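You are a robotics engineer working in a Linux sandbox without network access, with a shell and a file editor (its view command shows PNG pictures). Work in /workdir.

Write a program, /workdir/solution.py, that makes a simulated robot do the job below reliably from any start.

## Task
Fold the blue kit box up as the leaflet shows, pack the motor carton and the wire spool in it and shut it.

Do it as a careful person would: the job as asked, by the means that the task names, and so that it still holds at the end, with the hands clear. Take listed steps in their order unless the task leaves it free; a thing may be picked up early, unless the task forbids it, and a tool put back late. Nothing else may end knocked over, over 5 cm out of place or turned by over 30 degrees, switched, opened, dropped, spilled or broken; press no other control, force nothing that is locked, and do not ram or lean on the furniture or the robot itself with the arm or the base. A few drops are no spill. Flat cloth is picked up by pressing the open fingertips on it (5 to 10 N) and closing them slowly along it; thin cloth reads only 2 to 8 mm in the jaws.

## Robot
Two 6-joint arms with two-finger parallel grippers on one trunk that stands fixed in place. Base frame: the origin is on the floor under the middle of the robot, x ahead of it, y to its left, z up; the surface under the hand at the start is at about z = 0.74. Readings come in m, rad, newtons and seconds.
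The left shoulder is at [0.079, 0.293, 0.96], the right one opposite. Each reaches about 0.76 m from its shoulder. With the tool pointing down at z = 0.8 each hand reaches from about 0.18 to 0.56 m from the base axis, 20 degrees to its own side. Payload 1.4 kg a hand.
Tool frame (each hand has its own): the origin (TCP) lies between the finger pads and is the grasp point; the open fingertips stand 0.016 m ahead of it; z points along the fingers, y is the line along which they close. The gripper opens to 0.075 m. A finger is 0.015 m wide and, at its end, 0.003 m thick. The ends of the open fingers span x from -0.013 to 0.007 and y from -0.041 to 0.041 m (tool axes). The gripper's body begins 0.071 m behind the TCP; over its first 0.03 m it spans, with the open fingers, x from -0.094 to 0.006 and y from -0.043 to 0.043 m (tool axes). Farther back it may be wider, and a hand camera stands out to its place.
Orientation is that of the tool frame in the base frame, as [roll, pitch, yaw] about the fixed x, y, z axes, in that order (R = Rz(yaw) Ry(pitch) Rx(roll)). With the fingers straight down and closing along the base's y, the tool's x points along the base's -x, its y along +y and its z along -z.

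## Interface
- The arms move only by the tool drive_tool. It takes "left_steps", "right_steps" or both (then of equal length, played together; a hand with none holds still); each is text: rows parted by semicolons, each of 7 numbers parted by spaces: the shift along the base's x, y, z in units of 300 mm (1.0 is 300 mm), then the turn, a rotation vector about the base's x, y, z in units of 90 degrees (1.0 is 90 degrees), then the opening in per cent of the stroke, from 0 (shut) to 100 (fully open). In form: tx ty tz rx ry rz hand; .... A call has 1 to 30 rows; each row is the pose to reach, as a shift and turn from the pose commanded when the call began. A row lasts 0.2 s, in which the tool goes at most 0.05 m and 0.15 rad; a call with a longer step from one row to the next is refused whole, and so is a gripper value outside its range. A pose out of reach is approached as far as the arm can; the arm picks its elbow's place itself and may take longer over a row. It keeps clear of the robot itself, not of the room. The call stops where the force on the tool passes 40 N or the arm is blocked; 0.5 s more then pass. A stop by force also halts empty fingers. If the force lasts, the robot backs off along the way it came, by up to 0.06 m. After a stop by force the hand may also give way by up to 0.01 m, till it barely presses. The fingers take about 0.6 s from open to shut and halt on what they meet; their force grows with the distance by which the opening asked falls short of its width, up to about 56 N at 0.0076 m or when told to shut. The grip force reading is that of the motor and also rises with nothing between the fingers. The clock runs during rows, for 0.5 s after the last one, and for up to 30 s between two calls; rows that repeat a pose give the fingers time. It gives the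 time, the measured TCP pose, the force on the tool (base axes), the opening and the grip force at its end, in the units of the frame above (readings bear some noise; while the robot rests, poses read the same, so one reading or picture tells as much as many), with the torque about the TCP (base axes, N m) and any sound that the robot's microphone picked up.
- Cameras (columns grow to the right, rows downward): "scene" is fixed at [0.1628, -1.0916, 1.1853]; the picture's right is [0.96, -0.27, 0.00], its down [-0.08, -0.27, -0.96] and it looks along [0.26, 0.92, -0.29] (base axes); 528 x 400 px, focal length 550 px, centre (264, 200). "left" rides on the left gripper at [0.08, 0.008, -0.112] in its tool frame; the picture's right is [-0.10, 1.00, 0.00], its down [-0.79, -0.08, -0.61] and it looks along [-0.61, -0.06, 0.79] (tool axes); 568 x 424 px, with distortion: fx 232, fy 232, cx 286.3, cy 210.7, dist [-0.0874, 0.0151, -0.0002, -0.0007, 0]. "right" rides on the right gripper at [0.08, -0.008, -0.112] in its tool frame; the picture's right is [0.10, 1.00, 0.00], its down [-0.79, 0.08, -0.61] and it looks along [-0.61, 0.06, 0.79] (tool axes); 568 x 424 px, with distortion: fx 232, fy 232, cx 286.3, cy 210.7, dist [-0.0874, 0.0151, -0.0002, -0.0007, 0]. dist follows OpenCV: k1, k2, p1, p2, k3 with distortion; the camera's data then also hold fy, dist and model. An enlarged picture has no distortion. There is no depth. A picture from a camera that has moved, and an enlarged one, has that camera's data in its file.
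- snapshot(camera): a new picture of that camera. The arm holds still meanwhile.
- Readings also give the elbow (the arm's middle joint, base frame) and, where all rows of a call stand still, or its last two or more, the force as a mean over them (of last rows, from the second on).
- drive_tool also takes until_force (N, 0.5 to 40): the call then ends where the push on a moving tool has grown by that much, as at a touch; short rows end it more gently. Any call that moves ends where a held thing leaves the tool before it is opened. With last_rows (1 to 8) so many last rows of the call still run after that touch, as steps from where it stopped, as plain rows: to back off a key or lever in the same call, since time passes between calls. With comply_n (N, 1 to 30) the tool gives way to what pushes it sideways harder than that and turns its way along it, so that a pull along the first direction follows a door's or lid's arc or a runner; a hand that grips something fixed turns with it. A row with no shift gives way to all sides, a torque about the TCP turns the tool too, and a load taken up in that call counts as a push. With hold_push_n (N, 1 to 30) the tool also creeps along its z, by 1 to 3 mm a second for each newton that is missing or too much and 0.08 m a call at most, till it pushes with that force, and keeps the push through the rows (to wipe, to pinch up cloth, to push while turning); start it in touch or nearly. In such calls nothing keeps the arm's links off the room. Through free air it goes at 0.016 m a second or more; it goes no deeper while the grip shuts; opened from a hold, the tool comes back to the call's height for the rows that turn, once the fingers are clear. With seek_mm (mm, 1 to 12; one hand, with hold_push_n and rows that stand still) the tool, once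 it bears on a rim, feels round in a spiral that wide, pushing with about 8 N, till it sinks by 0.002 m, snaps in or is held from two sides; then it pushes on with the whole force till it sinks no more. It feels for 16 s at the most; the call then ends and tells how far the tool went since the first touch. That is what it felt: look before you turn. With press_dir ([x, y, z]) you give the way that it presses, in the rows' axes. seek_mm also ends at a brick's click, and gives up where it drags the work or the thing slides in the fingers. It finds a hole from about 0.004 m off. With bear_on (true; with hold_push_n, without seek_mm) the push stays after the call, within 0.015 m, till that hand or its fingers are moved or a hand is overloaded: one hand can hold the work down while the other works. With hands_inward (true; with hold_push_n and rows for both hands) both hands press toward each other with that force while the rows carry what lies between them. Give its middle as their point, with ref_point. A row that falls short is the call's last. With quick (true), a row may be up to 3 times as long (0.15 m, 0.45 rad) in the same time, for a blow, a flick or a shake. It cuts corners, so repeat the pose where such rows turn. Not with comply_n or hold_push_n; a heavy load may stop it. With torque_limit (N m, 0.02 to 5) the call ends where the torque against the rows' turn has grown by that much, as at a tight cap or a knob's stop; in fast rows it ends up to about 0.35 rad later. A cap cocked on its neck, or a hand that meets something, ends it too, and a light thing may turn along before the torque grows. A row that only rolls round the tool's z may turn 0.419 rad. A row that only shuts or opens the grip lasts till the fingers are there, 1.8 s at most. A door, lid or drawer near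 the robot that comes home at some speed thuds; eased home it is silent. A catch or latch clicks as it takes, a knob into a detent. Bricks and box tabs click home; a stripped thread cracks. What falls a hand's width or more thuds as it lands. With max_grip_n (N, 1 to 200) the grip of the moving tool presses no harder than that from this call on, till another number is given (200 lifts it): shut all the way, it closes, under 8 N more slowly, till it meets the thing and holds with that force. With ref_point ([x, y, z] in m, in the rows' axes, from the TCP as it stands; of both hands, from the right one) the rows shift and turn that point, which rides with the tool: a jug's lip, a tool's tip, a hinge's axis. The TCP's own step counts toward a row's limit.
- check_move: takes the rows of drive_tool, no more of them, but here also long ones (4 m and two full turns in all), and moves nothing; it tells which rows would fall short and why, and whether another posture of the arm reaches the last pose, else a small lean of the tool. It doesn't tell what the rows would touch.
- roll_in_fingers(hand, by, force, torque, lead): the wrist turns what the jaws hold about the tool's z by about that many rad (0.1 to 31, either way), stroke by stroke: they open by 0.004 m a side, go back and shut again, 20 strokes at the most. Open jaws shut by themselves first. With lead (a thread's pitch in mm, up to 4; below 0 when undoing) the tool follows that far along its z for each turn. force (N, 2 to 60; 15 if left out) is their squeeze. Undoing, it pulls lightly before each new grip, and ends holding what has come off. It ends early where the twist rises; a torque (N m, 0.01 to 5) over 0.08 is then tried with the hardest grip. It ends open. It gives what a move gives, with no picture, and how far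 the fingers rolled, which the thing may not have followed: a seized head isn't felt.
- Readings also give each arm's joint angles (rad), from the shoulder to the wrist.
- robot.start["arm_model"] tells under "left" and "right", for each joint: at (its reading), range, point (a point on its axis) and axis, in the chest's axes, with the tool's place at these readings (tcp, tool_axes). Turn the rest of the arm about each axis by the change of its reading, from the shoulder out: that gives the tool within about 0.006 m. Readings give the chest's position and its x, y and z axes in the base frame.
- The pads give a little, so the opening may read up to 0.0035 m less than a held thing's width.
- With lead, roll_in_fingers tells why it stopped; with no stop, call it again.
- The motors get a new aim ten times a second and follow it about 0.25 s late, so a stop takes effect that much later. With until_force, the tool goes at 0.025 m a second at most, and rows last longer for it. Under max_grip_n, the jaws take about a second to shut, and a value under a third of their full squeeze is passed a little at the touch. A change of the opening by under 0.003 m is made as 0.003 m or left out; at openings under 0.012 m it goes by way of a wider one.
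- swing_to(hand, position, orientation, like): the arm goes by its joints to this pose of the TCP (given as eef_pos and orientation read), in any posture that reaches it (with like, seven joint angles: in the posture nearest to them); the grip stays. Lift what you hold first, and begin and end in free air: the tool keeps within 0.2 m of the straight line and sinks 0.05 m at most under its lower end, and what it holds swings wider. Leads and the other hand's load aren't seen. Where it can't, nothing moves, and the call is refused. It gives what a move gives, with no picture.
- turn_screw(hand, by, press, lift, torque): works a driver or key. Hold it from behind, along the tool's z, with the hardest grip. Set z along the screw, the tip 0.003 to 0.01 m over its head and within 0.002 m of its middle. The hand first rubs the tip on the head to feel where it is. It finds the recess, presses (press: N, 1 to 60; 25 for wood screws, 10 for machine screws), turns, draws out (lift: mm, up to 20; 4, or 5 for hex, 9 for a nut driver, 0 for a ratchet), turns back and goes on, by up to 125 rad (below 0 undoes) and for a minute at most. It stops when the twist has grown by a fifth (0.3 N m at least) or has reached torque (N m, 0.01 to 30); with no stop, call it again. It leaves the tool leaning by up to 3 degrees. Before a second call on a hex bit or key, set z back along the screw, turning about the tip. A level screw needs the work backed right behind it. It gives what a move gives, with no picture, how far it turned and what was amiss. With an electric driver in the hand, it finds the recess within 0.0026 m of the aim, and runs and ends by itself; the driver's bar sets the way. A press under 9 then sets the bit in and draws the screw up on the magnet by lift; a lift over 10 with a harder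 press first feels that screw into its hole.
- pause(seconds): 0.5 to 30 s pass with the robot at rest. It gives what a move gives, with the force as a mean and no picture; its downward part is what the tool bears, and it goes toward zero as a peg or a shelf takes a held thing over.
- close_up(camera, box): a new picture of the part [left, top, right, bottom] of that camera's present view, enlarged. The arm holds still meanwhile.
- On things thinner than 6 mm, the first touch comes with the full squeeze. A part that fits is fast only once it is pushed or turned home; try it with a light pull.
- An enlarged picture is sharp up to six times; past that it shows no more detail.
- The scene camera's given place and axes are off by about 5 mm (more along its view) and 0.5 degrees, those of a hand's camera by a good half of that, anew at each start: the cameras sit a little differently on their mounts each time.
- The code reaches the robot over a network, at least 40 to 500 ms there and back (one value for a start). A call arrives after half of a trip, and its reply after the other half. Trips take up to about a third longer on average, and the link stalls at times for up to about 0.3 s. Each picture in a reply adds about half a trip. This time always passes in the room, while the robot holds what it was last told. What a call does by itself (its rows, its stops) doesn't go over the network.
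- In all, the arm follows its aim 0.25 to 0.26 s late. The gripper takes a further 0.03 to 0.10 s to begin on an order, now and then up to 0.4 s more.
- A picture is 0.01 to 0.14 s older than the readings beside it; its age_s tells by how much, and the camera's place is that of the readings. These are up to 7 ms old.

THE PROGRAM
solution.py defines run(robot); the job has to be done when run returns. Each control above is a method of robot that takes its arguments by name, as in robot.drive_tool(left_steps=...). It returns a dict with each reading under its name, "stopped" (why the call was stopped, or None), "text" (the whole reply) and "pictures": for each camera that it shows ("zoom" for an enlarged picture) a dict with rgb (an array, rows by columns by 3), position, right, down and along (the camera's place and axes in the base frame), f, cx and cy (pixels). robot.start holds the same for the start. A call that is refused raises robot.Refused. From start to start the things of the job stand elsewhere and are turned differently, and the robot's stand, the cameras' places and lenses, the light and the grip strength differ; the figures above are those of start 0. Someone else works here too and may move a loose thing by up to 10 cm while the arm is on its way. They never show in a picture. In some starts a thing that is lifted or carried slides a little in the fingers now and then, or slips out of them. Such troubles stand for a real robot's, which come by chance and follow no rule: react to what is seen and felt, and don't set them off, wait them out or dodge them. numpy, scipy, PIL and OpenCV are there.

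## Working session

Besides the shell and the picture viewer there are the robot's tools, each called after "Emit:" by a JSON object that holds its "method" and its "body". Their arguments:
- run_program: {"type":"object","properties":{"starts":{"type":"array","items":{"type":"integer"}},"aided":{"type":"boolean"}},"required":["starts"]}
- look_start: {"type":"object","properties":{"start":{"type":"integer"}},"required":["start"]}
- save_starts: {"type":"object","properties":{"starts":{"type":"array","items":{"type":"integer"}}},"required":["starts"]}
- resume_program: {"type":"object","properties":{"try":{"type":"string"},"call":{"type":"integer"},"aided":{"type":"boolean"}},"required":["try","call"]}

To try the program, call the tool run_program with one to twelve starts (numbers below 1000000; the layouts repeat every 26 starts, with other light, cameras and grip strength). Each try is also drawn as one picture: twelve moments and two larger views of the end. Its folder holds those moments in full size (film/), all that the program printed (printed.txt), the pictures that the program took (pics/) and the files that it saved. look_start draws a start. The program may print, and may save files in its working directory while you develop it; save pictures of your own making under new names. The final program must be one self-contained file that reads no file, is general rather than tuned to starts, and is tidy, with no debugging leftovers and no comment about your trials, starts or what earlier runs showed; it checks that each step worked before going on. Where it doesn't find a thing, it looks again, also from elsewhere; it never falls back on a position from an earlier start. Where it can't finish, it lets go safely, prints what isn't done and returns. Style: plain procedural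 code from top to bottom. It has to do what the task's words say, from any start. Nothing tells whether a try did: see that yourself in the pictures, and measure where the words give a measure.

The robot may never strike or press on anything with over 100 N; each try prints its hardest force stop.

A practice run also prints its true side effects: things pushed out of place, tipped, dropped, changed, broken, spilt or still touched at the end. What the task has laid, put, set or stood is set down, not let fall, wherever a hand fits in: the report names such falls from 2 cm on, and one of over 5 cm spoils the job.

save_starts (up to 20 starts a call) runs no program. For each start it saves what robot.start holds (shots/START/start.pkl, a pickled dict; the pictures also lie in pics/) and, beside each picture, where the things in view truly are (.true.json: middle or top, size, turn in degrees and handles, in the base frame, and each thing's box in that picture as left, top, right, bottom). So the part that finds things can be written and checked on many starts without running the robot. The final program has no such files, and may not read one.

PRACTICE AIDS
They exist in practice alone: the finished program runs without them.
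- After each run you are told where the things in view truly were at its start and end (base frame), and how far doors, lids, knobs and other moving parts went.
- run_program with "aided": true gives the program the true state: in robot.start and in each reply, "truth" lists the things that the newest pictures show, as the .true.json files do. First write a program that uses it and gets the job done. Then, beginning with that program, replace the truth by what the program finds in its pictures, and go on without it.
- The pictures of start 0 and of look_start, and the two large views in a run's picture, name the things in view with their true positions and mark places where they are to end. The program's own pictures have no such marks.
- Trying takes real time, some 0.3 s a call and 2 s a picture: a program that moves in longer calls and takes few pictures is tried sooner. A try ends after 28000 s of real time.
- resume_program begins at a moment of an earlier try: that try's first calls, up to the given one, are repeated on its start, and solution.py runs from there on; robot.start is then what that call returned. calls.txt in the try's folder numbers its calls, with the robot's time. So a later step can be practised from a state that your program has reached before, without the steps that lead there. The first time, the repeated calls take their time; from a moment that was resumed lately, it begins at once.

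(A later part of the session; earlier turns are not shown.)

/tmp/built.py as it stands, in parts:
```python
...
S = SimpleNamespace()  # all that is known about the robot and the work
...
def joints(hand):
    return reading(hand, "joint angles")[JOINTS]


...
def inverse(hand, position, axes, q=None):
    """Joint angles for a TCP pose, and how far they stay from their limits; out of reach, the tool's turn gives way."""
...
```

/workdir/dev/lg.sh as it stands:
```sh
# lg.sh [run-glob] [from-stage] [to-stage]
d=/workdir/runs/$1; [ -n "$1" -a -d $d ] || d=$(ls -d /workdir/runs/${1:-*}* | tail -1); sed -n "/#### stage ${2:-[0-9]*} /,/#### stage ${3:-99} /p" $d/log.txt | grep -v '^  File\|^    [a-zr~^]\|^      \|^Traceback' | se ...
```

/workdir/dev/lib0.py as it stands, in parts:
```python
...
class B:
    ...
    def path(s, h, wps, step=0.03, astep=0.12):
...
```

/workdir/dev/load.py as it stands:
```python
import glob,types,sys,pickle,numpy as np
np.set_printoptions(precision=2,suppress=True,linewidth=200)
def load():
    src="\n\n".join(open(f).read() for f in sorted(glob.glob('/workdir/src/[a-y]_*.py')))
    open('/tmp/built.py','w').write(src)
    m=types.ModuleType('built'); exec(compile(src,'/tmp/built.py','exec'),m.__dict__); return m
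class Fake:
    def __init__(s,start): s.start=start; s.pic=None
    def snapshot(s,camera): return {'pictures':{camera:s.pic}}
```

Emit:
{"method": "resume_program", "body": {"try": "101_start2005", "call": 69}}

```text
start 2005: the program ran to its end; ended at 86 s after 0 calls; force stops 0; side effects: kit box left side is still touched; picture: runs/107_start2005/film.png
truly, at the start (base frame, m): blue kit box middle [0.382, -0.135, 0.741], turned -82.0 degrees; motor carton middle [0.416, 0.169, 0.754], turned -121.0 degrees; blue kit box inside top [0.384, -0.135, 0.743], turned -82.0 degrees; wire spool middle [0.396, -0.321, 0.753], turned -82.0 degrees; blue kit box right side middle [0.398, -0.242, 0.741], turned to 0.0 degrees (shut 90.0, open 0.0); blue kit box right front ear middle [0.299, -0.257, 0.741], turned to -0.0 degrees (shut 90.0, open 0.0); blue kit box left front ear middle [0.267, -0.043, 0.741], turned to -0.0 degrees (shut 90.0, open 0.0); blue kit box left side middle [0.367, -0.028, 0.741], turned to 0.0 degrees (shut 90.0, open 0.0); blue kit box right back ear middle [0.495, -0.228, 0.741], turned to 0.0 degrees (shut 90.0, open 0.0); blue kit box front wall middle [0.285, -0.149, 0.741], turned to -0.0 degrees (shut 90.0, open 0.0); blue kit box wall top middle [0.26, -0.153, 0.741], turned to -0.0 degrees (shut 90.0, open 0.0); blue kit box inner wall middle [0.236, -0.157, 0.741], turned to 0.0 degrees (shut 90.0, open 0.0); blue kit box back wall middle [0.48, -0.121, 0.741], turned to -0.0 degrees (shut 90.0, open 0.0); blue kit box left back ear middle [0.463, -0.014, 0.741], turned to 0.0 degrees (shut 90.0, open 0.0); blue kit box right lid wing middle [0.589, -0.204, 0.741], turned to 0.0 degrees (shut 90.0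, open 0.0); blue kit box lid middle [0.572, -0.108, 0.741], turned to 0.0 degrees (shut 90.0, open 0.0)
truly, at the end (base frame, m): blue kit box middle [0.39, -0.1, 0.742], turned -84.0 degrees; motor carton middle [0.457, 0.399, 0.754], turned -164.0 degrees; blue kit box inside top [0.392, -0.099, 0.743], turned -84.0 degrees; wire spool middle [0.452, -0.375, 0.753], turned -87.0 degrees; blue kit box right side middle [0.403, -0.207, 0.742], turned to 0.1 degrees (shut 90.0, open 0.0); blue kit box left front ear middle [0.279, -0.004, 0.742], turned to 0.3 degrees (shut 90.0, open 0.0); blue kit box left side middle [0.378, 0.008, 0.741], turned to -0.1 degrees (shut 90.0, open 0.0); blue kit box right front ear middle [0.303, -0.218, 0.742], turned to 0.2 degrees (shut 90.0, open 0.0); blue kit box front wall middle [0.293, -0.111, 0.742], turned to 0.1 degrees (shut 90.0, open 0.0); blue kit box wall top middle [0.268, -0.113, 0.742], turned to -0.0 degrees (shut 90.0, open 0.0); blue kit box right back ear middle [0.5, -0.196, 0.742], turned to 0.2 degrees (shut 90.0, open 0.0); blue kit box inner wall middle [0.244, -0.116, 0.742], turned to -0.0 degrees (shut 90.0, open 0.0); blue kit box left back ear middle [0.475, 0.019, 0.742], turned to 0.0 degrees (shut 90.0, open 0.0); blue kit box back wall middle [0.488, -0.089, 0.742], turned to -0.1 degrees (shut 90.0, open 0.0); blue kit box right lid wing middle [0.594, -0.175, 0.742], turned to 0.0 degrees (shut 90.0, open 0.0); blue kit box lid middle [0.581, -0.078, 0.742], turned to 0.1 degrees (shut 90.0, open 0.0)
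truly, parts that move: blue kit box right side turns from 90 (shut) to 0 (open) degrees: 0 at the start, -0.1 to 0.1 on the way, 0.1 at the end; blue kit box right front ear turns from 90 (shut) to 0 (open) degrees: -0 at the start, -0 to 0.2 on the way, 0.2 at the end; blue kit box left front ear turns from 90 (shut) to 0 (open) degrees: -0 at the start, -0 to 0.3 on the way, 0.3 at the end; blue kit box left side turns from 90 (shut) to 0 (open) degrees: 0 at the start, -0.1 to 0 on the way, -0.1 at the end; blue kit box right back ear turns from 90 (shut) to 0 (open) degrees: 0 at the start, 0 to 0.2 on the way, 0.2 at the end; blue kit box front wall turns from 90 (shut) to 0 (open) degrees: -0 at the start, -0 to 0.1 on the way, 0.1 at the end; blue kit box wall top turns from 90 (shut) to 0 (open) degrees: -0 at the start, -0 to -0 on the way, -0 at the end; blue kit box inner wall turns from 90 (shut) to 0 (open) degrees: 0 at the start, 0 to 0 on the way, -0 at the end
time: 85.9
left_eef_pos: [0.319, 0.0148, 0.7598]
left_orientation: [3.129, 0.164, 2.234]
left_force: [-0.6, -3.5, 9.8]
left_finger_gap: 0.0
left_grasp_force: 36.1
left_joint angles: [0.841, 0.707, 0.0, 1.773, 0.497, 1.573, -0.066]
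right_eef_pos: [0.3632, -0.1922, 0.7608]
right_orientation: [3.129, 0.267, -2.927]
right_force: [-2.6, -1.5, 2.3]
right_finger_gap: 0.0
right_grasp_force: 37.7
right_joint angles: [0.335, 0.461, 0.0, 2.217, 0.197, 1.59, 0.117]
left joints allow a turn about the tool's z of: [1.92, -2.269]
right joints allow a turn about the tool's z of: [1.92, -2.269]
```

Emit:
{"method": "resume_program", "body": {"try": "101_start2005", "call": 100}}

```text
start 2005: the program ran to its end; ended at 147 s after 0 calls; force stops 0; side effects: kit box right side is still touched; kit box left side is still touched; picture: runs/108_start2005/film.png
truly, at the start (base frame, m): blue kit box middle [0.382, -0.135, 0.741], turned -82.0 degrees; motor carton middle [0.416, 0.169, 0.754], turned -121.0 degrees; blue kit box inside top [0.384, -0.135, 0.743], turned -82.0 degrees; wire spool middle [0.396, -0.321, 0.753], turned -82.0 degrees; blue kit box right side middle [0.398, -0.242, 0.741], turned to 0.0 degrees (shut 90.0, open 0.0); blue kit box right front ear middle [0.299, -0.257, 0.741], turned to -0.0 degrees (shut 90.0, open 0.0); blue kit box left front ear middle [0.267, -0.043, 0.741], turned to -0.0 degrees (shut 90.0, open 0.0); blue kit box left side middle [0.367, -0.028, 0.741], turned to 0.0 degrees (shut 90.0, open 0.0); blue kit box right back ear middle [0.495, -0.228, 0.741], turned to 0.0 degrees (shut 90.0, open 0.0); blue kit box front wall middle [0.285, -0.149, 0.741], turned to -0.0 degrees (shut 90.0, open 0.0); blue kit box wall top middle [0.26, -0.153, 0.741], turned to -0.0 degrees (shut 90.0, open 0.0); blue kit box inner wall middle [0.236, -0.157, 0.741], turned to 0.0 degrees (shut 90.0, open 0.0); blue kit box back wall middle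 [0.48, -0.121, 0.741], turned to -0.0 degrees (shut 90.0, open 0.0); blue kit box left back ear middle [0.463, -0.014, 0.741], turned to 0.0 degrees (shut 90.0, open 0.0); blue kit box right lid wing middle [0.589, -0.204, 0.741], turned to 0.0 degrees (shut 90.0, open 0.0); blue kit box lid middle [0.572, -0.108, 0.741], turned to 0.0 degrees (shut 90.0, open 0.0)
truly, at the end (base frame, m): blue kit box middle [0.321, -0.104, 0.741], turned -91.0 degrees; blue kit box inside top [0.323, -0.104, 0.743], turned -91.0 degrees; wire spool middle [0.452, -0.375, 0.753], turned -87.0 degrees; blue kit box right side middle [0.32, -0.213, 0.741], turned to 0.0 degrees (shut 90.0, open 0.0); blue kit box left front ear middle [0.222, 0.005, 0.742], turned to 0.4 degrees (shut 90.0, open 0.0); blue kit box left side middle [0.322, 0.004, 0.741], turned to -0.1 degrees (shut 90.0, open 0.0); blue kit box right front ear middle [0.219, -0.211, 0.742], turned to 0.2 degrees (shut 90.0, open 0.0); blue kit box front wall middle [0.223, -0.103, 0.741], turned to 0.1 degrees (shut 90.0, open 0.0); blue kit box wall top middle [0.198, -0.103, 0.742], turned to -0.0 degrees (shut 90.0, open 0.0); blue kit box right back ear middle [0.417, -0.213, 0.742], turned to 0.2 degrees (shut 90.0, open 0.0); blue kit box inner wall middle [0.173, -0.103, 0.742], turned to -0.0 degrees (shut 90.0, open 0.0); blue kit box left back ear middle [0.42, 0.002, 0.742], turned to 0.2 degrees (shut 90.0, open 0.0); blue kit box back wall middle [0.419, -0.106, 0.742], turned to 0.0 degrees (shut 90.0, open 0.0); blue kit box right lid wing middle [0.514, -0.205, 0.742], turned to 0.1 degrees (shut 90.0, open 0.0); blue kit box lid middle [0.512, -0.107, 0.742], turned to 0.0 degrees (shut 90.0, open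 0.0); blue kit box left lid wing middle [0.516, -0.008, 0.742], turned to 0.0 degrees (shut 90.0, open 0.0)
truly, parts that move: blue kit box right side turns from 90 (shut) to 0 (open) degrees: 0 at the start, 0 to 0.1 on the way, 0 at the end; blue kit box right front ear turns from 90 (shut) to 0 (open) degrees: -0 at the start, -0 to 0.2 on the way, 0.2 at the end; blue kit box left front ear turns from 90 (shut) to 0 (open) degrees: -0 at the start, -0 to 0.4 on the way, 0.4 at the end; blue kit box left side turns from 90 (shut) to 0 (open) degrees: 0 at the start, -0.1 to 0.1 on the way, -0.1 at the end; blue kit box right back ear turns from 90 (shut) to 0 (open) degrees: 0 at the start, 0 to 0.2 on the way, 0.2 at the end; blue kit box front wall turns from 90 (shut) to 0 (open) degrees: -0 at the start, -0 to 0.1 on the way, 0.1 at the end; blue kit box wall top turns from 90 (shut) to 0 (open) degrees: -0 at the start, -0 to -0 on the way, -0 at the end; blue kit box inner wall turns from 90 (shut) to 0 (open) degrees: 0 at the start, 0 to 0 on the way, -0 at the end
time: 147.2
left_eef_pos: [0.2624, 0.0106, 0.7604]
left_orientation: [-3.054, 0.185, 2.19]
left_force: [-3.0, -2.4, 9.1]
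left_finger_gap: 0.0
left_grasp_force: 36.1
left_joint angles: [0.92, 0.602, 0.0, 1.967, 0.391, 1.478, -0.03]
right_eef_pos: [0.2873, -0.1916, 0.7585]
right_orientation: [-3.102, 0.155, -2.693]
right_force: [-6.2, -8.5, 26.7]
right_finger_gap: 0.0
right_grasp_force: 37.7
right_joint angles: [0.469, 0.354, 0.0, 2.407, 0.227, 1.614, 0.021]
left joints allow a turn about the tool's z of: [2.094, -0.524]
right joints allow a turn about the tool's z of: [2.094, -1.047]
```

```bash
cd /workdir && python - <<'P'
import pickle,numpy as np,sys,types
np.set_printoptions(precision=1,suppress=True)
for run,a,b in (('102',57,69),('103',54,125)):
  f=open('runs/%s_start2005/calls.pkl'%run,'rb'); t=0
  try:
    while True:
      n,k=pickle.load(f); k=pickle.loads(k); r=k['reply']
      if a<=n<=b and (run=='102' or n<75):
        print(n,'%.1f'%(r['time']-t),'L',r['left_eef_pos'],k['arm'][1].command[0],'R',r['right_eef_pos'],k['arm'][-1].command[0],r['right_orientation'],r['right_force'],k['arm'][1].adrift,k['arm'][-1].adrift)
      t=r['time']
  except EOFError: pass
P
sh dev/lg.sh 103_start2005 3 4 | cut -c1-220 | head -90
```

```text
57 1.6 L [0.3294, 0.2994, 0.9061] [331.2 298.  906.4] R [0.3262, -0.3046, 0.9117] [ 327.8 -303.9  909.1] [-3.117, -0.009, -3.101] [-0.3, 0.5, -0.7] False False
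58 2.8 L [0.3076, -0.0371, 0.8373] [307.3 -38.1 837.2] R [0.3266, -0.3044, 0.9116] [ 327.8 -303.9  909.1] [-3.117, -0.007, -3.101] [-0.5, 0.6, -0.4] False False
59 1.2 L [0.3083, -0.0402, 0.7714] [307.  -38.9 770. ] R [0.3267, -0.3043, 0.9116] [ 327.8 -303.9  909.1] [-3.117, -0.007, -3.101] [-0.7, 0.5, 0.4] False False
60 1.3 L [0.3042, -0.0345, 0.7609] [298.  -25.9 743.1] R [0.3267, -0.3044, 0.9116] [ 327.8 -303.9  909.1] [-3.117, -0.007, -3.101] [-0.4, 0.4, 0.0] False False
61 1.4 L [0.3038, -0.0349, 0.7611] [298.  -25.9 743.1] R [0.3398, -0.2544, 0.84] [ 338.1 -254.4  836.2] [-3.113, 0.166, -2.93] [-2.3, -1.1, 0.1] False False
62 1.2 L [0.3038, -0.0349, 0.7611] [298.  -25.9 743.1] R [0.3402, -0.253, 0.7721] [ 338.1 -253.2  768.7] [-3.114, 0.172, -2.923] [1.9, -1.6, 0.9] False False
63 0.8 L [0.3038, -0.0349, 0.7611] [298.  -25.9 743.1] R [0.338, -0.2538, 0.7682] [ 336.2 -253.4  765.7] [-3.114, 0.169, -2.925] [-0.4, 0.2, 0.9] False False
64 0.9 L [0.3038, -0.0349, 0.7611] [298.  -25.9 743.1] R [0.3316, -0.2552, 0.7582] [ 325.  -255.2  748.9] [-3.113, 0.152, -2.927] [-2.1, -0.5, 7.9] False False
65 1.8 L [0.3135, -0.0171, 0.7607] [309.5  15.8 741.9] R [0.3403, -0.2363, 0.7583] [ 350.  -217.9  753.6] [-3.126, 0.175, -2.92] [-3.4, -3.3, 8.4] False False
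66 1.3 L [0.3139, 0.0015, 0.7601] [298.9  35.1 741.3] R [0.3403, -0.2172, 0.7586] [ 332.7 -203.   750.6] [3.14, 0.18, -2.922] [-2.9, -4.2, 7.8] False False
67 1.2 L [0.3185, 0.0099, 0.7607] [315.2  34.1 744. ] R [0.3411, -0.2052, 0.7591] [ 338.1 -190.5  751. ] [-3.126, 0.183, -2.923] [-0.5, -2.7, 5.5] False False
68 1.6 L [0.3211, 0.0331, 0.7599] [307.3  65.5 742.8] R [0.3435, -0.1809, 0.7589] [ 340.9 -171.5  751.8] [3.112, 0.194, -2.923] [-1.1, -2.4, 3.7] False False
69 1.1 L [0.3226, 0.0331, 0.7601] [320.4  58.4 745.5] R [0.3433, -0.18, 0.7587] [ 331.1 -177.8  748.2] [-3.112, 0.181, -2.922] [-3.1, -3.7, 6.9] False False
54 1.7 L [0.331, 0.2965, 0.9069] [331.2 297.  906.4] R [0.3255, -0.3041, 0.9091] [ 327.7 -303.8  909. ] [-3.115, -0.01, -3.105] [-4.3, -0.5, -0.9] False False
55 2.6 L [0.3075, -0.0369, 0.8395] [306.6 -37.6 837.2] R [0.3264, -0.304, 0.9089] [ 327.7 -303.8  909. ] [-3.117, -0.009, -3.105] [-0.8, -0.1, -0.1] False False
56 1.2 L [0.3068, -0.0392, 0.7741] [306.3 -38.5 770.1] R [0.3264, -0.3039, 0.909] [ 327.7 -303.8  909. ] [-3.117, -0.009, -3.105] [-1.8, 0.5, -0.7] False False
57 0.8 L [0.3065, -0.0393, 0.7701] [305.8 -37.7 766.5] R [0.3264, -0.3039, 0.909] [ 327.7 -303.8  909. ] [-3.117, -0.009, -3.105] [-0.6, 0.5, 0.2] False False
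58 1.2 L [0.303, -0.0344, 0.7608] [296.8 -24.7 739.7] R [0.3264, -0.3039, 0.909] [ 327.7 -303.8  909. ] [-3.117, -0.007, -3.105] [-1.8, 0.4, -0.4] False False
59 1.4 L [0.3031, -0.0344, 0.7609] [296.8 -24.7 739.7] R [0.3397, -0.2554, 0.8386] [ 338.2 -253.4  836. ] [-3.11, 0.168, -2.929] [-0.1, 0.0, 2.0] False False
60 1.2 L [0.3031, -0.0344, 0.7609] [296.8 -24.7 739.7] R [0.3386, -0.253, 0.7698] [ 338.2 -252.2  768.6] [-3.112, 0.168, -2.924] [-0.9, -1.1, 1.2] False False
61 1.0 L [0.3031, -0.0344, 0.7609] [296.8 -24.7 739.7] R [0.3318, -0.2546, 0.7584] [ 326.8 -253.4  751.8] [-3.114, 0.139, -2.925] [-1.8, -1.2, 7.5] False False
62 1.8 L [0.3126, -0.0172, 0.7606] [308.4  16.9 738.5] R [0.3465, -0.2267, 0.7585] [ 352.2 -217.2  756.6] [3.13, 0.204, -2.925] [-1.4, -2.5, 3.4] False False
63 2.0 L [0.3131, -0.0055, 0.7601] [298.1  38.  737.7] R [0.3373, -0.2169, 0.7584] [ 302.5 -221.3  749.7] [3.14, 0.161, -2.927] [2.2, -0.8, 5.9] False False
64 2.3 L [0.3199, 0.0083, 0.7597] [307.3  50.7 739. ] R [0.351, -0.1916, 0.759] [ 354.2 -185.8  756.9] [3.107, 0.222, -2.922] [0.1, -1.4, 3.4] False False
65 2.4 L [0.3204, 0.0223, 0.7596] [300.6  68.6 738.9] R [0.3297, -0.1928, 0.7587] [ 291.3 -208.4  748.9] [-3.14, 0.126, -2.926] [3.1, 1.1, 5.6] False False
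66 3.0 L [0.3262, 0.0429, 0.7595] [310.1  79.8 740. ] R [0.3651, -0.1596, 0.7623] [ 367.  -156.9  759.2] [3.115, 0.274, -2.93] [-2.0, -0.7, 0.6] False False
67 2.9 L [0.3276, 0.0552, 0.7591] [308.4  94.3 740.2] R [0.3321, -0.1658, 0.759] [ 291.6 -181.4  748.2] [-3.128, 0.128, -2.922] [4.5, 0.8, 5.7] False False
68 3.0 L [0.3306, 0.0716, 0.7566] [316.4 107.1 741.2] R [0.3649, -0.1272, 0.76] [ 366.  -125.   758.7] [3.103, 0.267, -2.934] [-1.3, -0.8, 2.0] False False
69 2.6 L [0.3326, 0.0756, 0.7567] [321.8 119.8 741.9] R [0.3348, -0.1371, 0.7591] [ 295.  -156.9  747.3] [-3.11, 0.129, -2.917] [3.4, 0.6, 8.4] False False
70 3.1 L [0.337, 0.0892, 0.7565] [322.6 134.5 742.2] R [0.3651, -0.0974, 0.761] [365.8 -93.8 758.2] [3.096, 0.265, -2.936] [-1.3, -0.3, 0.5] False False
71 2.8 L [0.3393, 0.0977, 0.7564] [321.8 140.4 742.1] R [0.3341, -0.1204, 0.7595] [ 299.9 -145.6  746.6] [-3.103, 0.124, -2.918] [3.3, 2.3, 6.5] False False
72 3.0 L [0.3398, 0.0984, 0.7562] [324.6 132.3 742.2] R [0.3719, -0.0949, 0.7627] [371.3 -92.4 759.1] [3.116, 0.29, -2.937] [-0.2, -0.8, 0.8] False False
73 3.0 L [0.3403, 0.0985, 0.7562] [328.4 132.  742.4] R [0.3287, -0.1206, 0.7595] [ 295.7 -141.9  746.7] [-3.096, 0.112, -2.92] [1.8, 1.2, 7.6] False False
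74 3.1 L [0.3419, 0.1006, 0.7562] [331.5 133.4 742.6] R [0.3675, -0.095, 0.7605] [369.7 -92.  759.2] [3.124, 0.279, -2.939] [-4.3, -2.4, 1.4] False False
#### stage 3 lay the blank straight call 51 top -0.0 time 62.4 real 35
 52 r travel -77 -75 106 > -80 -76 106 box(2,1,0,t0) 
LOOK 53 r 311/0.85 ok [ 379.9 -133.8 8.4] err [-2.1 1.2 0.4] cpu0.2
 54 r travel -74 -157 150 > -76 -156 150 box(2,-1,-0,t0) 
 55 l travel -55 108 78 > -54 108 80 box(2,-1,-0,t0) 
 56 l -55 108 11 > -55 107 15 F0,-1,1 g0 box(2,-1,-0,t0) 
 57 l -55 108 11 > -55 107 11 b-0,1,-4 F1,-0,-0 g0 box(2,-1,-0,t0) 
 58 l -55 108 3 > -58 113 2 b-0,1,-4 F-1,1,9 g0 box(2,-1,-0,t0) 
 59 r travel -55 -108 78 > -54 -111 81 box(2,-1,-0,t0) 
 60 r -55 -108 11 > -55 -109 12 F-1,-1,1 g0 box(2,-1,-0,t0) 
 61 r -55 -108 3 > -62 -108 1 F-2,-1,8 g0 box(2,-1,-0,t0) 
 62 l -50 122 3 > -47 128 2 b-0,1,-4 F-2,-4,9 g0 box(13,12,1,t0) 
 62 r -52 -94 3 > -43 -84 1 F-2,-2,3 g0 box(13,12,1,t0) 
 63 l -44 137 3 > -45 139 2 b-0,1,-4 F-1,-4,10 g0 box(12,19,-1,t0) 
 63 r -49 -79 3 > -51 -73 1 F2,-1,6 g0 box(12,19,-1,t0) 
 64 l -39 151 3 > -36 152 2 b-0,1,-4 F-2,-5,10 g0 box(15,29,-3,t0) 
 64 r -46 -65 3 > -33 -50 2 F-0,-1,3 g0 box(15,29,-3,t0) 
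 65 l -34 166 3 > -34 165 2 b-0,1,-4 F-1,-5,9 g0 box(13,37,-6,t0) 
 65 r -43 -50 3 > -56 -48 1 F3,1,6 g0 box(13,37,-6,t0) 
 66 l -28 180 3 > -25 185 2 b-0,1,-4 F-2,-4,9 g0 box(20,51,-5,t0) 
 66 r -39 -36 3 > -14 -21 5 F-2,-0,1 g0 box(20,51,-5,t0) 
 67 l -23 194 3 > -22 197 2 b-0,1,-4 F-0,-5,10 g0 box(17,60,-7,t0) 
 67 r -36 -21 3 > -50 -22 1 F5,0,6 g0 box(17,60,-7,t0) 
 68 l -17 209 3 > -17 213 -0 b-0,1,-4 F-1,-5,7 g0 box(20,64,-8,t0) 
 68 r -33 -7 3 > -10 11 2 F-1,-1,2 g0 box(20,64,-8,t0) 
 69 l -12 223 3 > -14 216 -0 b-0,1,-4 F-2,-7,8 g0 box(5,61,-8,t0) 
 69 r -30 8 3 > -43 5 0 F3,0,8 g0 box(5,61,-8,t0) 
 70 l -7 238 3 > -8 228 -0 b-0,1,-4 F-2,-5,6 g0 box(18,74,-10,t0) 
 70 r -27 23 3 > -6 40 3 F-1,-0,0 g0 box(18,74,-10,t0) 
 71 l -4 243 3 > -5 236 -0 b-0,1,-4 F-1,-5,7 g0 box(-2,65,-10,t0) 
 71 r -27 28 3 > -41 21 0 F4,2,6 g0 box(-2,65,-10,t0) 
 72 l -3 243 3 > -4 237 -0 b-0,1,-4 F-3,-5,8 g0 box(6,69,-10,t0) 
 72 r -28 29 3 > 2 41 4 F-0,-1,1 g0 box(6,69,-10,t0) 
 73 l -2 244 3 > -4 237 -0 b-0,1,-4 F-3,-4,8 g0 box(-22,58,-10,t0) 
 73 r -29 29 3 > -47 22 0 F2,1,8 g0 box(-22,58,-10,t0) 
 74 l -0 244 3 > -2 239 -0 b-0,1,-4 F-3,-3,6 g0 box(-6,65,-10,t0) 
 74 r -30 30 3 > -3 42 2 F-5,-2,1 g0 box(-6,65,-10,t0) 
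 75 l 1 244 3 > -1 238 -0 b-0,1,-4 F-3,-3,8 g0 box(-31,55,-10,t0) 
 75 r -31 31 3 > -43 25 1 F5,3,7 g0 box(-31,55,-10,t0) 
 76 l 1 244 3 > -2 239 -0 b-0,1,-4 F-3,-4,8 g0 box(-24,59,-10,t0) 
 76 r -31 31 3 > -2 45 3 F-1,0,1 g0 box(-24,59,-10,t0) 
 77 l 1 244 3 > -2 239 -0 b-0,1,-4 F-2,-4,8 g0 box(-43,50,-10,t0) 
 77 r -31 31 3 > -42 26 0 F4,2,7 g0 box(-43,50,-10,t0) 
 78 l -2 239 70 > -4 240 67 F0,0,-1 g0 box(-44,50,-10,t0) 
 78 r -42 26 70 > -44 25 69 F0,-0,-2 g0 box(-44,50,-10,t0) 
 79 l travel -70 300 150 > -69 302 148 box(-71,-91,-2,t0) 
 80 r travel -66 -85 106 > -68 -85 106 box(-71,-91,-2,t0) 
LOOK 81 r 1/0.00? 252/0.80 ok [326. -88. -1.7] err [-3. 3. 0.3] cpu0.5
 82 r travel 10 -212 150 > 10 -209 148 box(3,-3,-0,t0) 
 83 l travel -55 108 78 > -53 111 79 box(3,-3,-0,t0) 
 84 l -55 108 11 > -53 109 13 F-0,-0,1 g0 box(3,-3,-0,t0) 
 85 l -55 108 11 > -54 107 10 b-2,-1,-2 F0,0,1 g0 box(3,-3,-0,t0) 
 86 l -55 108 3 > -58 111 3 b-2,-1,-2 F1,-1,9 g0 box(3,-3,-0,t0) 
 87 r travel -55 -108 78 > -53 -108 78 box(3,-3,-0,t0) 
 88 r -55 -108 11 > -53 -109 14 F-1,-0,2 g0 box(3,-3,-0,t0) 
 89 r -55 -108 11 > -54 -109 11 b-1,1,-3 F0,0,1 g0 box(3,-3,-0,t0) 
 ! 90 right hand out of reach, approached as far as the arm can: row 1 (row 1: the arm would meet the robot's body; short by 0.004 m and 0.0 rad)
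 90 r -55 -108 3 > -58 -110 5 b-1,1,-3 F0,-0,0 g0 box(3,-3,-0,t0) CUT 
 91 l -46 119 3 > -45 121 2 b-2,-1,-2 F-3,-2,8 g0 box(12,4,-1,t0) 
 91 r -46 -97 3 > -25 -79 3 b-1,1,-3 F-2,-1,3 g0 box(12,4,-1,t0) 
 ! 92 right hand out of reach, approached as far as the arm can: row 9 (row 9: the arm would meet the robot's body; short by 0.01 m and 0.035 rad)
 92 l -38 130 3 > -38 130 2 b-2,-1,-2 F-2,-4,8 g0 box(13,7,-3,t0) CUT 
 92 r -37 -86 3 > -40 -85 2 b-1,1,-3 F3,-0,4 g0 box(13,7,-3,t0) CUT 
 93 l -29 141 3 > -32 137 2 b-2,-1,-2 F-2,-4,8 g0 box(13,7,-4,t0) 
 93 r -27 -75 3 > -38 -83 1 b-1,1,-3 F-3,-3,11 g0 box(13,7,-4,t0) 
 94 l -20 153 3 > -17 159 -0 b-2,-1,-2 F0,-3,4 g0 box(17,12,-4,t0) 
 94 r -18 -63 3 > -35 -76 1 b-1,1,-3 F-2,-3,12 g0 box(17,12,-4,t0) 
 95 l -12 164 3 > -16 160 0 b-2,-1,-2 F0,-6,6 g0 box(17,12,-4,t0) 
 95 r -9 -52 3 > -35 -76 0 b-1,1,-3 F-3,-4,12 g0 box(17,12,-4,t0) 
 96 l -3 175 3 > -10 167 -0 b-2,-1,-2 F-3,-5,6 g0 box(17,16,-4,t0) 
 96 r 0 -41 3 > -33 -71 -0 b-1,1,-3 F-3,-4,11 g0 box(17,16,-4,t0) 
 97 l 6 186 3 > 2 182 -0 b-2,-1,-2 F-5,-3,8 g0 box(25,27,-5,t0) 
 97 r 9 -30 3 > -26 -60 -0 b-1,1,-3 F-3,-5,11 g0 box(25,27,-5,t0) 
 98 l 14 197 3 > 9 191 -0 b-2,-1,-2 F-4,-5,1 g0 box(32,36,-5,t0) 
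 98 r 18 -19 3 > -19 -50 -1 b-1,1,-3 F-3,-4,10 g0 box(32,36,-5,t0) 
 99 l 14 197 3 > 10 191 -0 b-2,-1,-2 F-3,-3,6 g0 box(33,37,-5,t0) 
 99 r 19 -19 3 > -18 -49 -0 b-1,1,-3 F-4,-4,10 g0 box(33,37,-5,t0) 
 100 l 14 197 3 > 10 191 -0 b-2,-1,-2 F-3,-4,8 g0 box(33,37,-5,t0) 
 100 r 19 -19 3 > -18 -49 -0 b-1,1,-3 F-3,-3,11 g0 box(33,37,-5,t0) 
 101 l 14 197 3 > 10 191 -0 b-2,-1,-2 F-2,-3,8 g0 box(33,37,-5,t0) 
 101 r 19 -19 3 > -18 -49 -0 b-1,1,-3 F-2,-3,12 g0 box(33,37,-5,t0) 
 102 l 13 196 3 > 9 191 -0 b-2,-1,-2 F-4,-3,6 g0 box(33,37,-5,t0) 
 102 r 20 -19 3 > -18 -49 -1 b-1,1,-3 F-3,-4,13 g0 box(33,37,-5,t0) 
 103 l 13 196 3 > 10 192 -0 b-2,-1,-2 F-1,-4,8 g0 box(33,37,-5,t0) 
 103 r 20 -19 3 > -18 -49 -1 b-1,1,-3 F-3,-3,11 g0 box(33,37,-5,t0) 
 104 l 13 196 3 > 10 192 -0 b-2,-1,-2 F-1,-3,8 g0 box(33,37,-5,t0) 
 104 r 20 -19 3 > -18 -49 -1 b-1,1,-3 F-3,-3,11 g0 box(33,37,-5,t0) 
 105 l 10 192 70 > 6 194 65 F0,1,-1 g0 box(32,37,-5,t0) 
 105 r -18 -49 69 > -51 -73 58 F-0,-0,-2 g0 box(32,37,-5,t0) 
 106 l travel -70 300 150 > -69 299 148 box(-41,-52,-7,t0) 
```

```bash
cd /workdir && cat > dev/drift.py <<'P'
import pickle,numpy as np,sys,glob,re
from scipy.spatial.transform import Rotation as R
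np.set_printoptions(precision=1,suppress=True)
rows=[]
for g in sys.argv[1:]:
 for d in sorted(glob.glob('runs/%s_*'%g)):
  tr={}; stage=0
  for l in open(d+'/log.txt'):
    if l.startswith('#### stage'): stage=int(l.split()[2])
    m=re.match(r'\s+(\d+) ([lr]) travel',l)
    if m and 'CUT' not in l: tr[int(m[1])]=(m[2],stage,l.strip()[:60])
  f=open(d+'/calls.pkl','rb')
  try:
    while True:
      n,k=pickle.load(f)
      if n in tr:
        k=pickle.loads(k); r=k['reply']; h=1 if tr[n][0]=='l' else -1; w='left' if h==1 else 'right'; c=k['arm'][h].command
        rows.append((np.linalg.norm(np.array(r[w+'_eef_pos'])*1e3-c[0]),np.degrees(np.linalg.norm((R.from_euler('xyz',r[w+'_orientation'])*R.from_matrix(c[1]).inv()).as_rotvec())),d[5:],tr[n]))
  except EOFError: pass
a=np.array([r[:2] for r in rows]); print(len(a),np.percentile(a,[50,90,99,99.9,100],axis=0).T)
for r in sorted(rows,key=lambda r:-r[0])[:10]: print('%.1f %.1f'%r[:2],*r[2:])
print()
for r in sorted(rows,key=lambda r:-r[1])[:10]: print('%.1f %.1f'%r[:2],*r[2:])
P
python dev/drift.py 097 096 094 103; grep -c 'lay the blank' runs/097_*/log.txt >/dev/null; for d in runs/09[467]_* runs/103_*; do n=$(sed -n '/#### stage 3 /,/#### stage 4 /p' $d/log.txt | grep -c LOOK); m=$(sed -n '/#### stage 5 /,/#### stage 6 /p' $d/log.txt | grep -c ' l travel -55 108 78'); printf "%s:%s+%s " ${d#runs/} $((n-1)) $m; done
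```

```text
5610 [[ 2.2  3.9  6.  26.3 43.9]
 [ 0.4  0.6  0.9  6.8 11.5]]
43.9 11.1 103_start1032 ('l', 4, '96 l travel 47 103 75 > 90 93 61 box(0,0,0,t0)   REACH -0.10')
43.3 11.5 097_start1032 ('l', 4, '106 l travel 47 103 75 > 89 94 67 box(0,0,0,t0)   REACH -0.1')
41.2 10.5 094_start122 ('l', 4, '97 l travel 47 103 75 > 85 96 62 box(0,0,0,t0)   REACH -0.10')
35.7 9.6 097_start1029 ('r', 4, '107 r travel 36 -107 75 > 72 -105 69 box(0,0,0,t0)   REACH -')
34.0 9.3 096_start1016 ('r', 4, '86 r travel 36 -107 75 > 74 -104 64 box(0,0,0,t0)   REACH -0')
26.4 6.4 097_start1022 ('l', 4, '109 l travel 44 104 75 > 69 100 60 box(0,0,0,t0)   REACH -0.')
26.2 7.4 096_start1018 ('l', 4, '109 l travel 57 98 75 > 83 90 70 box(0,0,0,t0)   REACH -0.10')
24.8 6.1 096_start1021 ('r', 4, '100 r travel 53 -100 75 > 80 -94 65 box(0,0,0,t0)   REACH -0')
24.6 6.2 096_start1023 ('l', 4, '100 l travel 43 105 75 > 75 98 64 box(0,0,0,t0)   REACH -0.1')
18.8 4.6 096_start1024 ('r', 4, '75 r travel 53 -100 75 > 79 -94 61 box(0,0,0,t0)   REACH -0.')

43.3 11.5 097_start1032 ('l', 4, '106 l travel 47 103 75 > 89 94 67 box(0,0,0,t0)   REACH -0.1')
43.9 11.1 103_start1032 ('l', 4, '96 l travel 47 103 75 > 90 93 61 box(0,0,0,t0)   REACH -0.10')
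41.2 10.5 094_start122 ('l', 4, '97 l travel 47 103 75 > 85 96 62 box(0,0,0,t0)   REACH -0.10')
35.7 9.6 097_start1029 ('r', 4, '107 r travel 36 -107 75 > 72 -105 69 box(0,0,0,t0)   REACH -')
34.0 9.3 096_start1016 ('r', 4, '86 r travel 36 -107 75 > 74 -104 64 box(0,0,0,t0)   REACH -0')
26.2 7.4 096_start1018 ('l', 4, '109 l travel 57 98 75 > 83 90 70 box(0,0,0,t0)   REACH -0.10')
26.4 6.4 097_start1022 ('l', 4, '109 l travel 44 104 75 > 69 100 60 box(0,0,0,t0)   REACH -0.')
24.6 6.2 096_start1023 ('l', 4, '100 l travel 43 105 75 > 75 98 64 box(0,0,0,t0)   REACH -0.1')
24.8 6.1 096_start1021 ('r', 4, '100 r travel 53 -100 75 > 80 -94 65 box(0,0,0,t0)   REACH -0')
18.8 4.6 096_start1024 ('r', 4, '75 r travel 53 -100 75 > 79 -94 61 box(0,0,0,t0)   REACH -0.')
094_start122:1+0 094_start123:1+1 094_start125:1+0 094_start126:1+1 094_start127:1+0 094_start128:1+0 094_start129:1+1 094_start130:1+0 094_start144:1+0 094_start42:1+0 096_start1015:1+1 096_start1016:1+1 096_start1017:1+1 096_start1018:1+1 096_start1019:1+0 096_start1020:-1+0 096_start1021:2+0 096_start1022:3+0 096_start1023:1+0 096_start1024:1+1 096_start1025:2+0 096_start1026:1+1 097_start1020:1+1 097_start1022:2+0 097_start1027:1+1 097_start1028:1+0 097_start1029:2+1 097_start1030:1+0 097_start1031:1+1 097_start1032:1+2 097_start1033:1+2 097_start1034:1+0 097_start1035:1+1 097_start1036:1+1 103_start1025:1+1 103_start1026:1+0 103_start1032:1+0 103_start1033:1+2 103_start2005:5+0 103_start3:1+0 103_start6:2+0 103_start9:1+0 
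```

```bash
cd /workdir && sh dev/lg.sh 103_start1032 4 5 | sed -n '18,34p'; python - <<'P'
import pickle,numpy as np,sys
sys.path.insert(0,'dev')
from load import *
m=load()
np.set_printoptions(precision=2,suppress=True)
f=open('runs/103_start1032/calls.pkl','rb'); t=0
try:
    while True:
      n,k=pickle.load(f); k=pickle.loads(k); r=k['reply']
      if 92<=n<=100:
        vars(m.S).update(k); c=k['arm'][1].command
        print(n,'%.1f'%(r['time']-t),r['left_eef_pos'],c[0],m.joints(1),m.inverse(1,c[0],c[1],m.joints(1)),r['left_force'])
      t=r['time']
except EOFError: pass
print(m.S.arm[1].limits)
P
```

```text
 89 r travel -68 -300 150 > -66 -301 148  
 90 l travel -48 20 109 > -47 24 109  
LOOK 91 l 316/0.73 ok [404.8 -2.3 -1.4] err [0. 0. 0.] cpu0.2
 92 l travel -53 -22 105 > -53 -22 104  
LOOK 93 l 336/0.82 ok [404.7 -2. -1.4] err [0. 0. 0.] cpu0.2
 94 l travel -27 79 91 > -28 78 92  
LOOK 95 l 260/0.86 ok [405.1 -1.3 -1.5] err [0. 0. 0.] cpu0.2
 96 l travel 47 103 75 > 90 93 61  REACH -0.10 
LOOK 97 l 75/0.21? 164/0.40? FAILED [405.1 -1.3 -1.5] err [0. 0. 0.] cpu0.5
 98 l travel 10 73 107 > 9 73 105  
LOOK 99 l 282/0.84 ok [405.4 -2.2 -1.5] err [0. 0. 0.] cpu0.2
 100 l travel 26 85 98 > 24 82 99  
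LOOK 101 l 417/0.87 ok [405.2 -2. -1.5] err [0. 0. 0.] cpu0.2
 102 l travel -59 31 98 > -57 30 101  
LOOK 103 l 414/0.87 ok [405.1 -1.9 -1.5] err [0. 0. 0.] cpu0.2
 104 l travel -73 -28 86 > -73 -30 88  
LOOK 105 l 296/0.77 ok [404.7 -1.4 -1.5] err [0. 0. 0.] cpu0.2
92 2.9 [0.3453, -0.0386, 0.8755] [345.12 -38.6  876.68] [0.85 0.31 2.   0.35 1.77 1.79] (array([0.85, 0.3 , 2.01, 0.34, 1.78, 1.8 ]), np.float64(0.2363852972120296)) [2.0, -1.9, -0.3]
94 3.0 [0.3811, 0.0808, 0.8493] [381.18  80.65 848.8 ] [0.26 0.5  1.99 0.31 0.82 0.56] (array([0.26, 0.51, 1.98, 0.33, 0.82, 0.55]), np.float64(0.759331482146571)) [-5.0, -0.4, 0.5]
96 3.8 [0.5035, 0.0888, 0.8168] [462.49 101.56 825.99] [ 0.28  1.23  0.62  1.32  0.87 -0.84] (array([ 0.27,  1.23,  0.64,  1.51,  0.87, -0.85]), np.float64(1.1140543435414078e-05)) [-3.3, -0.9, -2.1]
98 4.8 [0.4111, 0.0647, 0.8732] [411.56  64.46 875.22] [ 0.67  0.21  2.23  0.1   1.51 -1.72] (array([ 0.67,  0.2 ,  2.24,  0.09,  1.51, -1.73]), np.float64(0.3047941387549673)) [2.5, -1.6, -0.2]
100 3.0 [0.4349, 0.0733, 0.8615] [436.    74.51 860.37] [ 0.52  0.52  1.64  0.71  1.28 -1.18] (array([ 0.52,  0.53,  1.62,  0.72,  1.27, -1.18]), np.float64(0.7865590556233564)) [-4.2, 3.4, 0.2]
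[[-2.56 -1.51  0.6  -1.51  0.06 -2.03]
 [ 2.99  2.03  3.03  1.51  3.08  2.03]]
```

```bash
cd /workdir && cat > solution.py <<'E'
import numpy as np
def run(robot):
    s=robot.start
    print(s['left_eef_pos'], s['left_orientation'])
    try:
        r=robot.swing_to(hand='left', position=(np.array(s['left_eef_pos'])+[0.021,0.013,0]).tolist(), orientation=list(np.array(s['left_orientation'])+[0,0,0.05]), like=s['left_joint angles'])
        print(r['left_eef_pos'], r['left_orientation'], r['stopped'])
    except robot.Refused as e: print('refused',e)
E
```

```text
(no output)
```

Emit:
{"method": "resume_program", "body": {"try": "101_start2005", "call": 236}}

```text
start 2005: the program ran to its end; ended at 344 s after 1 calls; force stops 0; side effects: kit box is still touched; picture: runs/109_start2005/film.png
truly, at the start (base frame, m): blue kit box middle [0.382, -0.135, 0.741], turned -82.0 degrees; motor carton middle [0.416, 0.169, 0.754], turned -121.0 degrees; blue kit box inside top [0.384, -0.135, 0.743], turned -82.0 degrees; wire spool middle [0.396, -0.321, 0.753], turned -82.0 degrees; blue kit box right side middle [0.398, -0.242, 0.741], turned to 0.0 degrees (shut 90.0, open 0.0); blue kit box right front ear middle [0.299, -0.257, 0.741], turned to -0.0 degrees (shut 90.0, open 0.0); blue kit box left front ear middle [0.267, -0.043, 0.741], turned to -0.0 degrees (shut 90.0, open 0.0); blue kit box left side middle [0.367, -0.028, 0.741], turned to 0.0 degrees (shut 90.0, open 0.0); blue kit box right back ear middle [0.495, -0.228, 0.741], turned to 0.0 degrees (shut 90.0, open 0.0); blue kit box front wall middle [0.285, -0.149, 0.741], turned to -0.0 degrees (shut 90.0, open 0.0); blue kit box wall top middle [0.26, -0.153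, 0.741], turned to -0.0 degrees (shut 90.0, open 0.0); blue kit box inner wall middle [0.236, -0.157, 0.741], turned to 0.0 degrees (shut 90.0, open 0.0); blue kit box back wall middle [0.48, -0.121, 0.741], turned to -0.0 degrees (shut 90.0, open 0.0); blue kit box left back ear middle [0.463, -0.014, 0.741], turned to 0.0 degrees (shut 90.0, open 0.0); blue kit box right lid wing middle [0.589, -0.204, 0.741], turned to 0.0 degrees (shut 90.0, open 0.0); blue kit box lid middle [0.572, -0.108, 0.741], turned to 0.0 degrees (shut 90.0, open 0.0)
truly, at the end (base frame, m): blue kit box middle [0.402, -0.011, 0.741], turned -91.0 degrees; motor carton middle [0.457, 0.399, 0.754], turned -164.0 degrees; blue kit box inside top [0.404, -0.011, 0.743], turned -91.0 degrees; wire spool middle [0.452, -0.375, 0.753], turned -87.0 degrees; blue kit box right side middle [0.401, -0.108, 0.76], turned to 61.1 degrees (shut 90.0, open 0.0); blue kit box right back ear middle [0.498, -0.11, 0.76], turned to 0.3 degrees (shut 90.0, open 0.0); blue kit box back wall middle [0.501, -0.013, 0.741], turned to 0.0 degrees (shut 90.0, open 0.0); blue kit box right front ear middle [0.3, -0.106, 0.76], turned to 0.4 degrees (shut 90.0, open 0.0); blue kit box front wall middle [0.304, -0.01, 0.742], turned to 0.8 degrees (shut 90.0, open 0.0); blue kit box left front ear middle [0.304, 0.097, 0.749], turned to 1.2 degrees (shut 90.0, open 0.0); blue kit box wall top middle [0.279, -0.009, 0.742], turned to -0.0 degrees (shut 90.0, open 0.0); blue kit box left side middle [0.404, 0.096, 0.749], turned to 19.4 degrees (shut 90.0, open 0.0); blue kit box inner wall middle [0.255, -0.009, 0.743], turned to -0.0 degrees (shut 90.0, open 0.0); blue kit box left back ear middle [0.502,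 0.093, 0.749], turned to 1.0 degrees (shut 90.0, open 0.0); blue kit box lid middle [0.594, -0.015, 0.742], turned to 0.0 degrees (shut 90.0, open 0.0); blue kit box right lid wing middle [0.595, -0.113, 0.742], turned to 0.0 degrees (shut 90.0, open 0.0)
truly, parts that move: blue kit box right side turns from 90 (shut) to 0 (open) degrees: 0 at the start, -0.1 to 108.8 on the way, 61.1 at the end; blue kit box right front ear turns from 90 (shut) to 0 (open) degrees: -0 at the start, -0 to 0.9 on the way, 0.4 at the end; blue kit box left front ear turns from 90 (shut) to 0 (open) degrees: -0 at the start, -0 to 1.4 on the way, 1.2 at the end; blue kit box left side turns from 90 (shut) to 0 (open) degrees: 0 at the start, -0.1 to 40.7 on the way, 19.4 at the end; blue kit box right back ear turns from 90 (shut) to 0 (open) degrees: 0 at the start, 0 to 0.6 on the way, 0.3 at the end; blue kit box front wall turns from 90 (shut) to 0 (open) degrees: -0 at the start, -0 to 1.3 on the way, 0.8 at the end; blue kit box wall top turns from 90 (shut) to 0 (open) degrees: -0 at the start, -0 to -0 on the way, -0 at the end; blue kit box inner wall turns from 90 (shut) to 0 (open) degrees: 0 at the start, 0 to 0 on the way, -0 at the end
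[0.3097, 0.0571, 0.8627] [-2.749, 0.16, -3.11]
[0.3303, 0.0704, 0.8631] [-2.749, 0.164, -3.06] None
```

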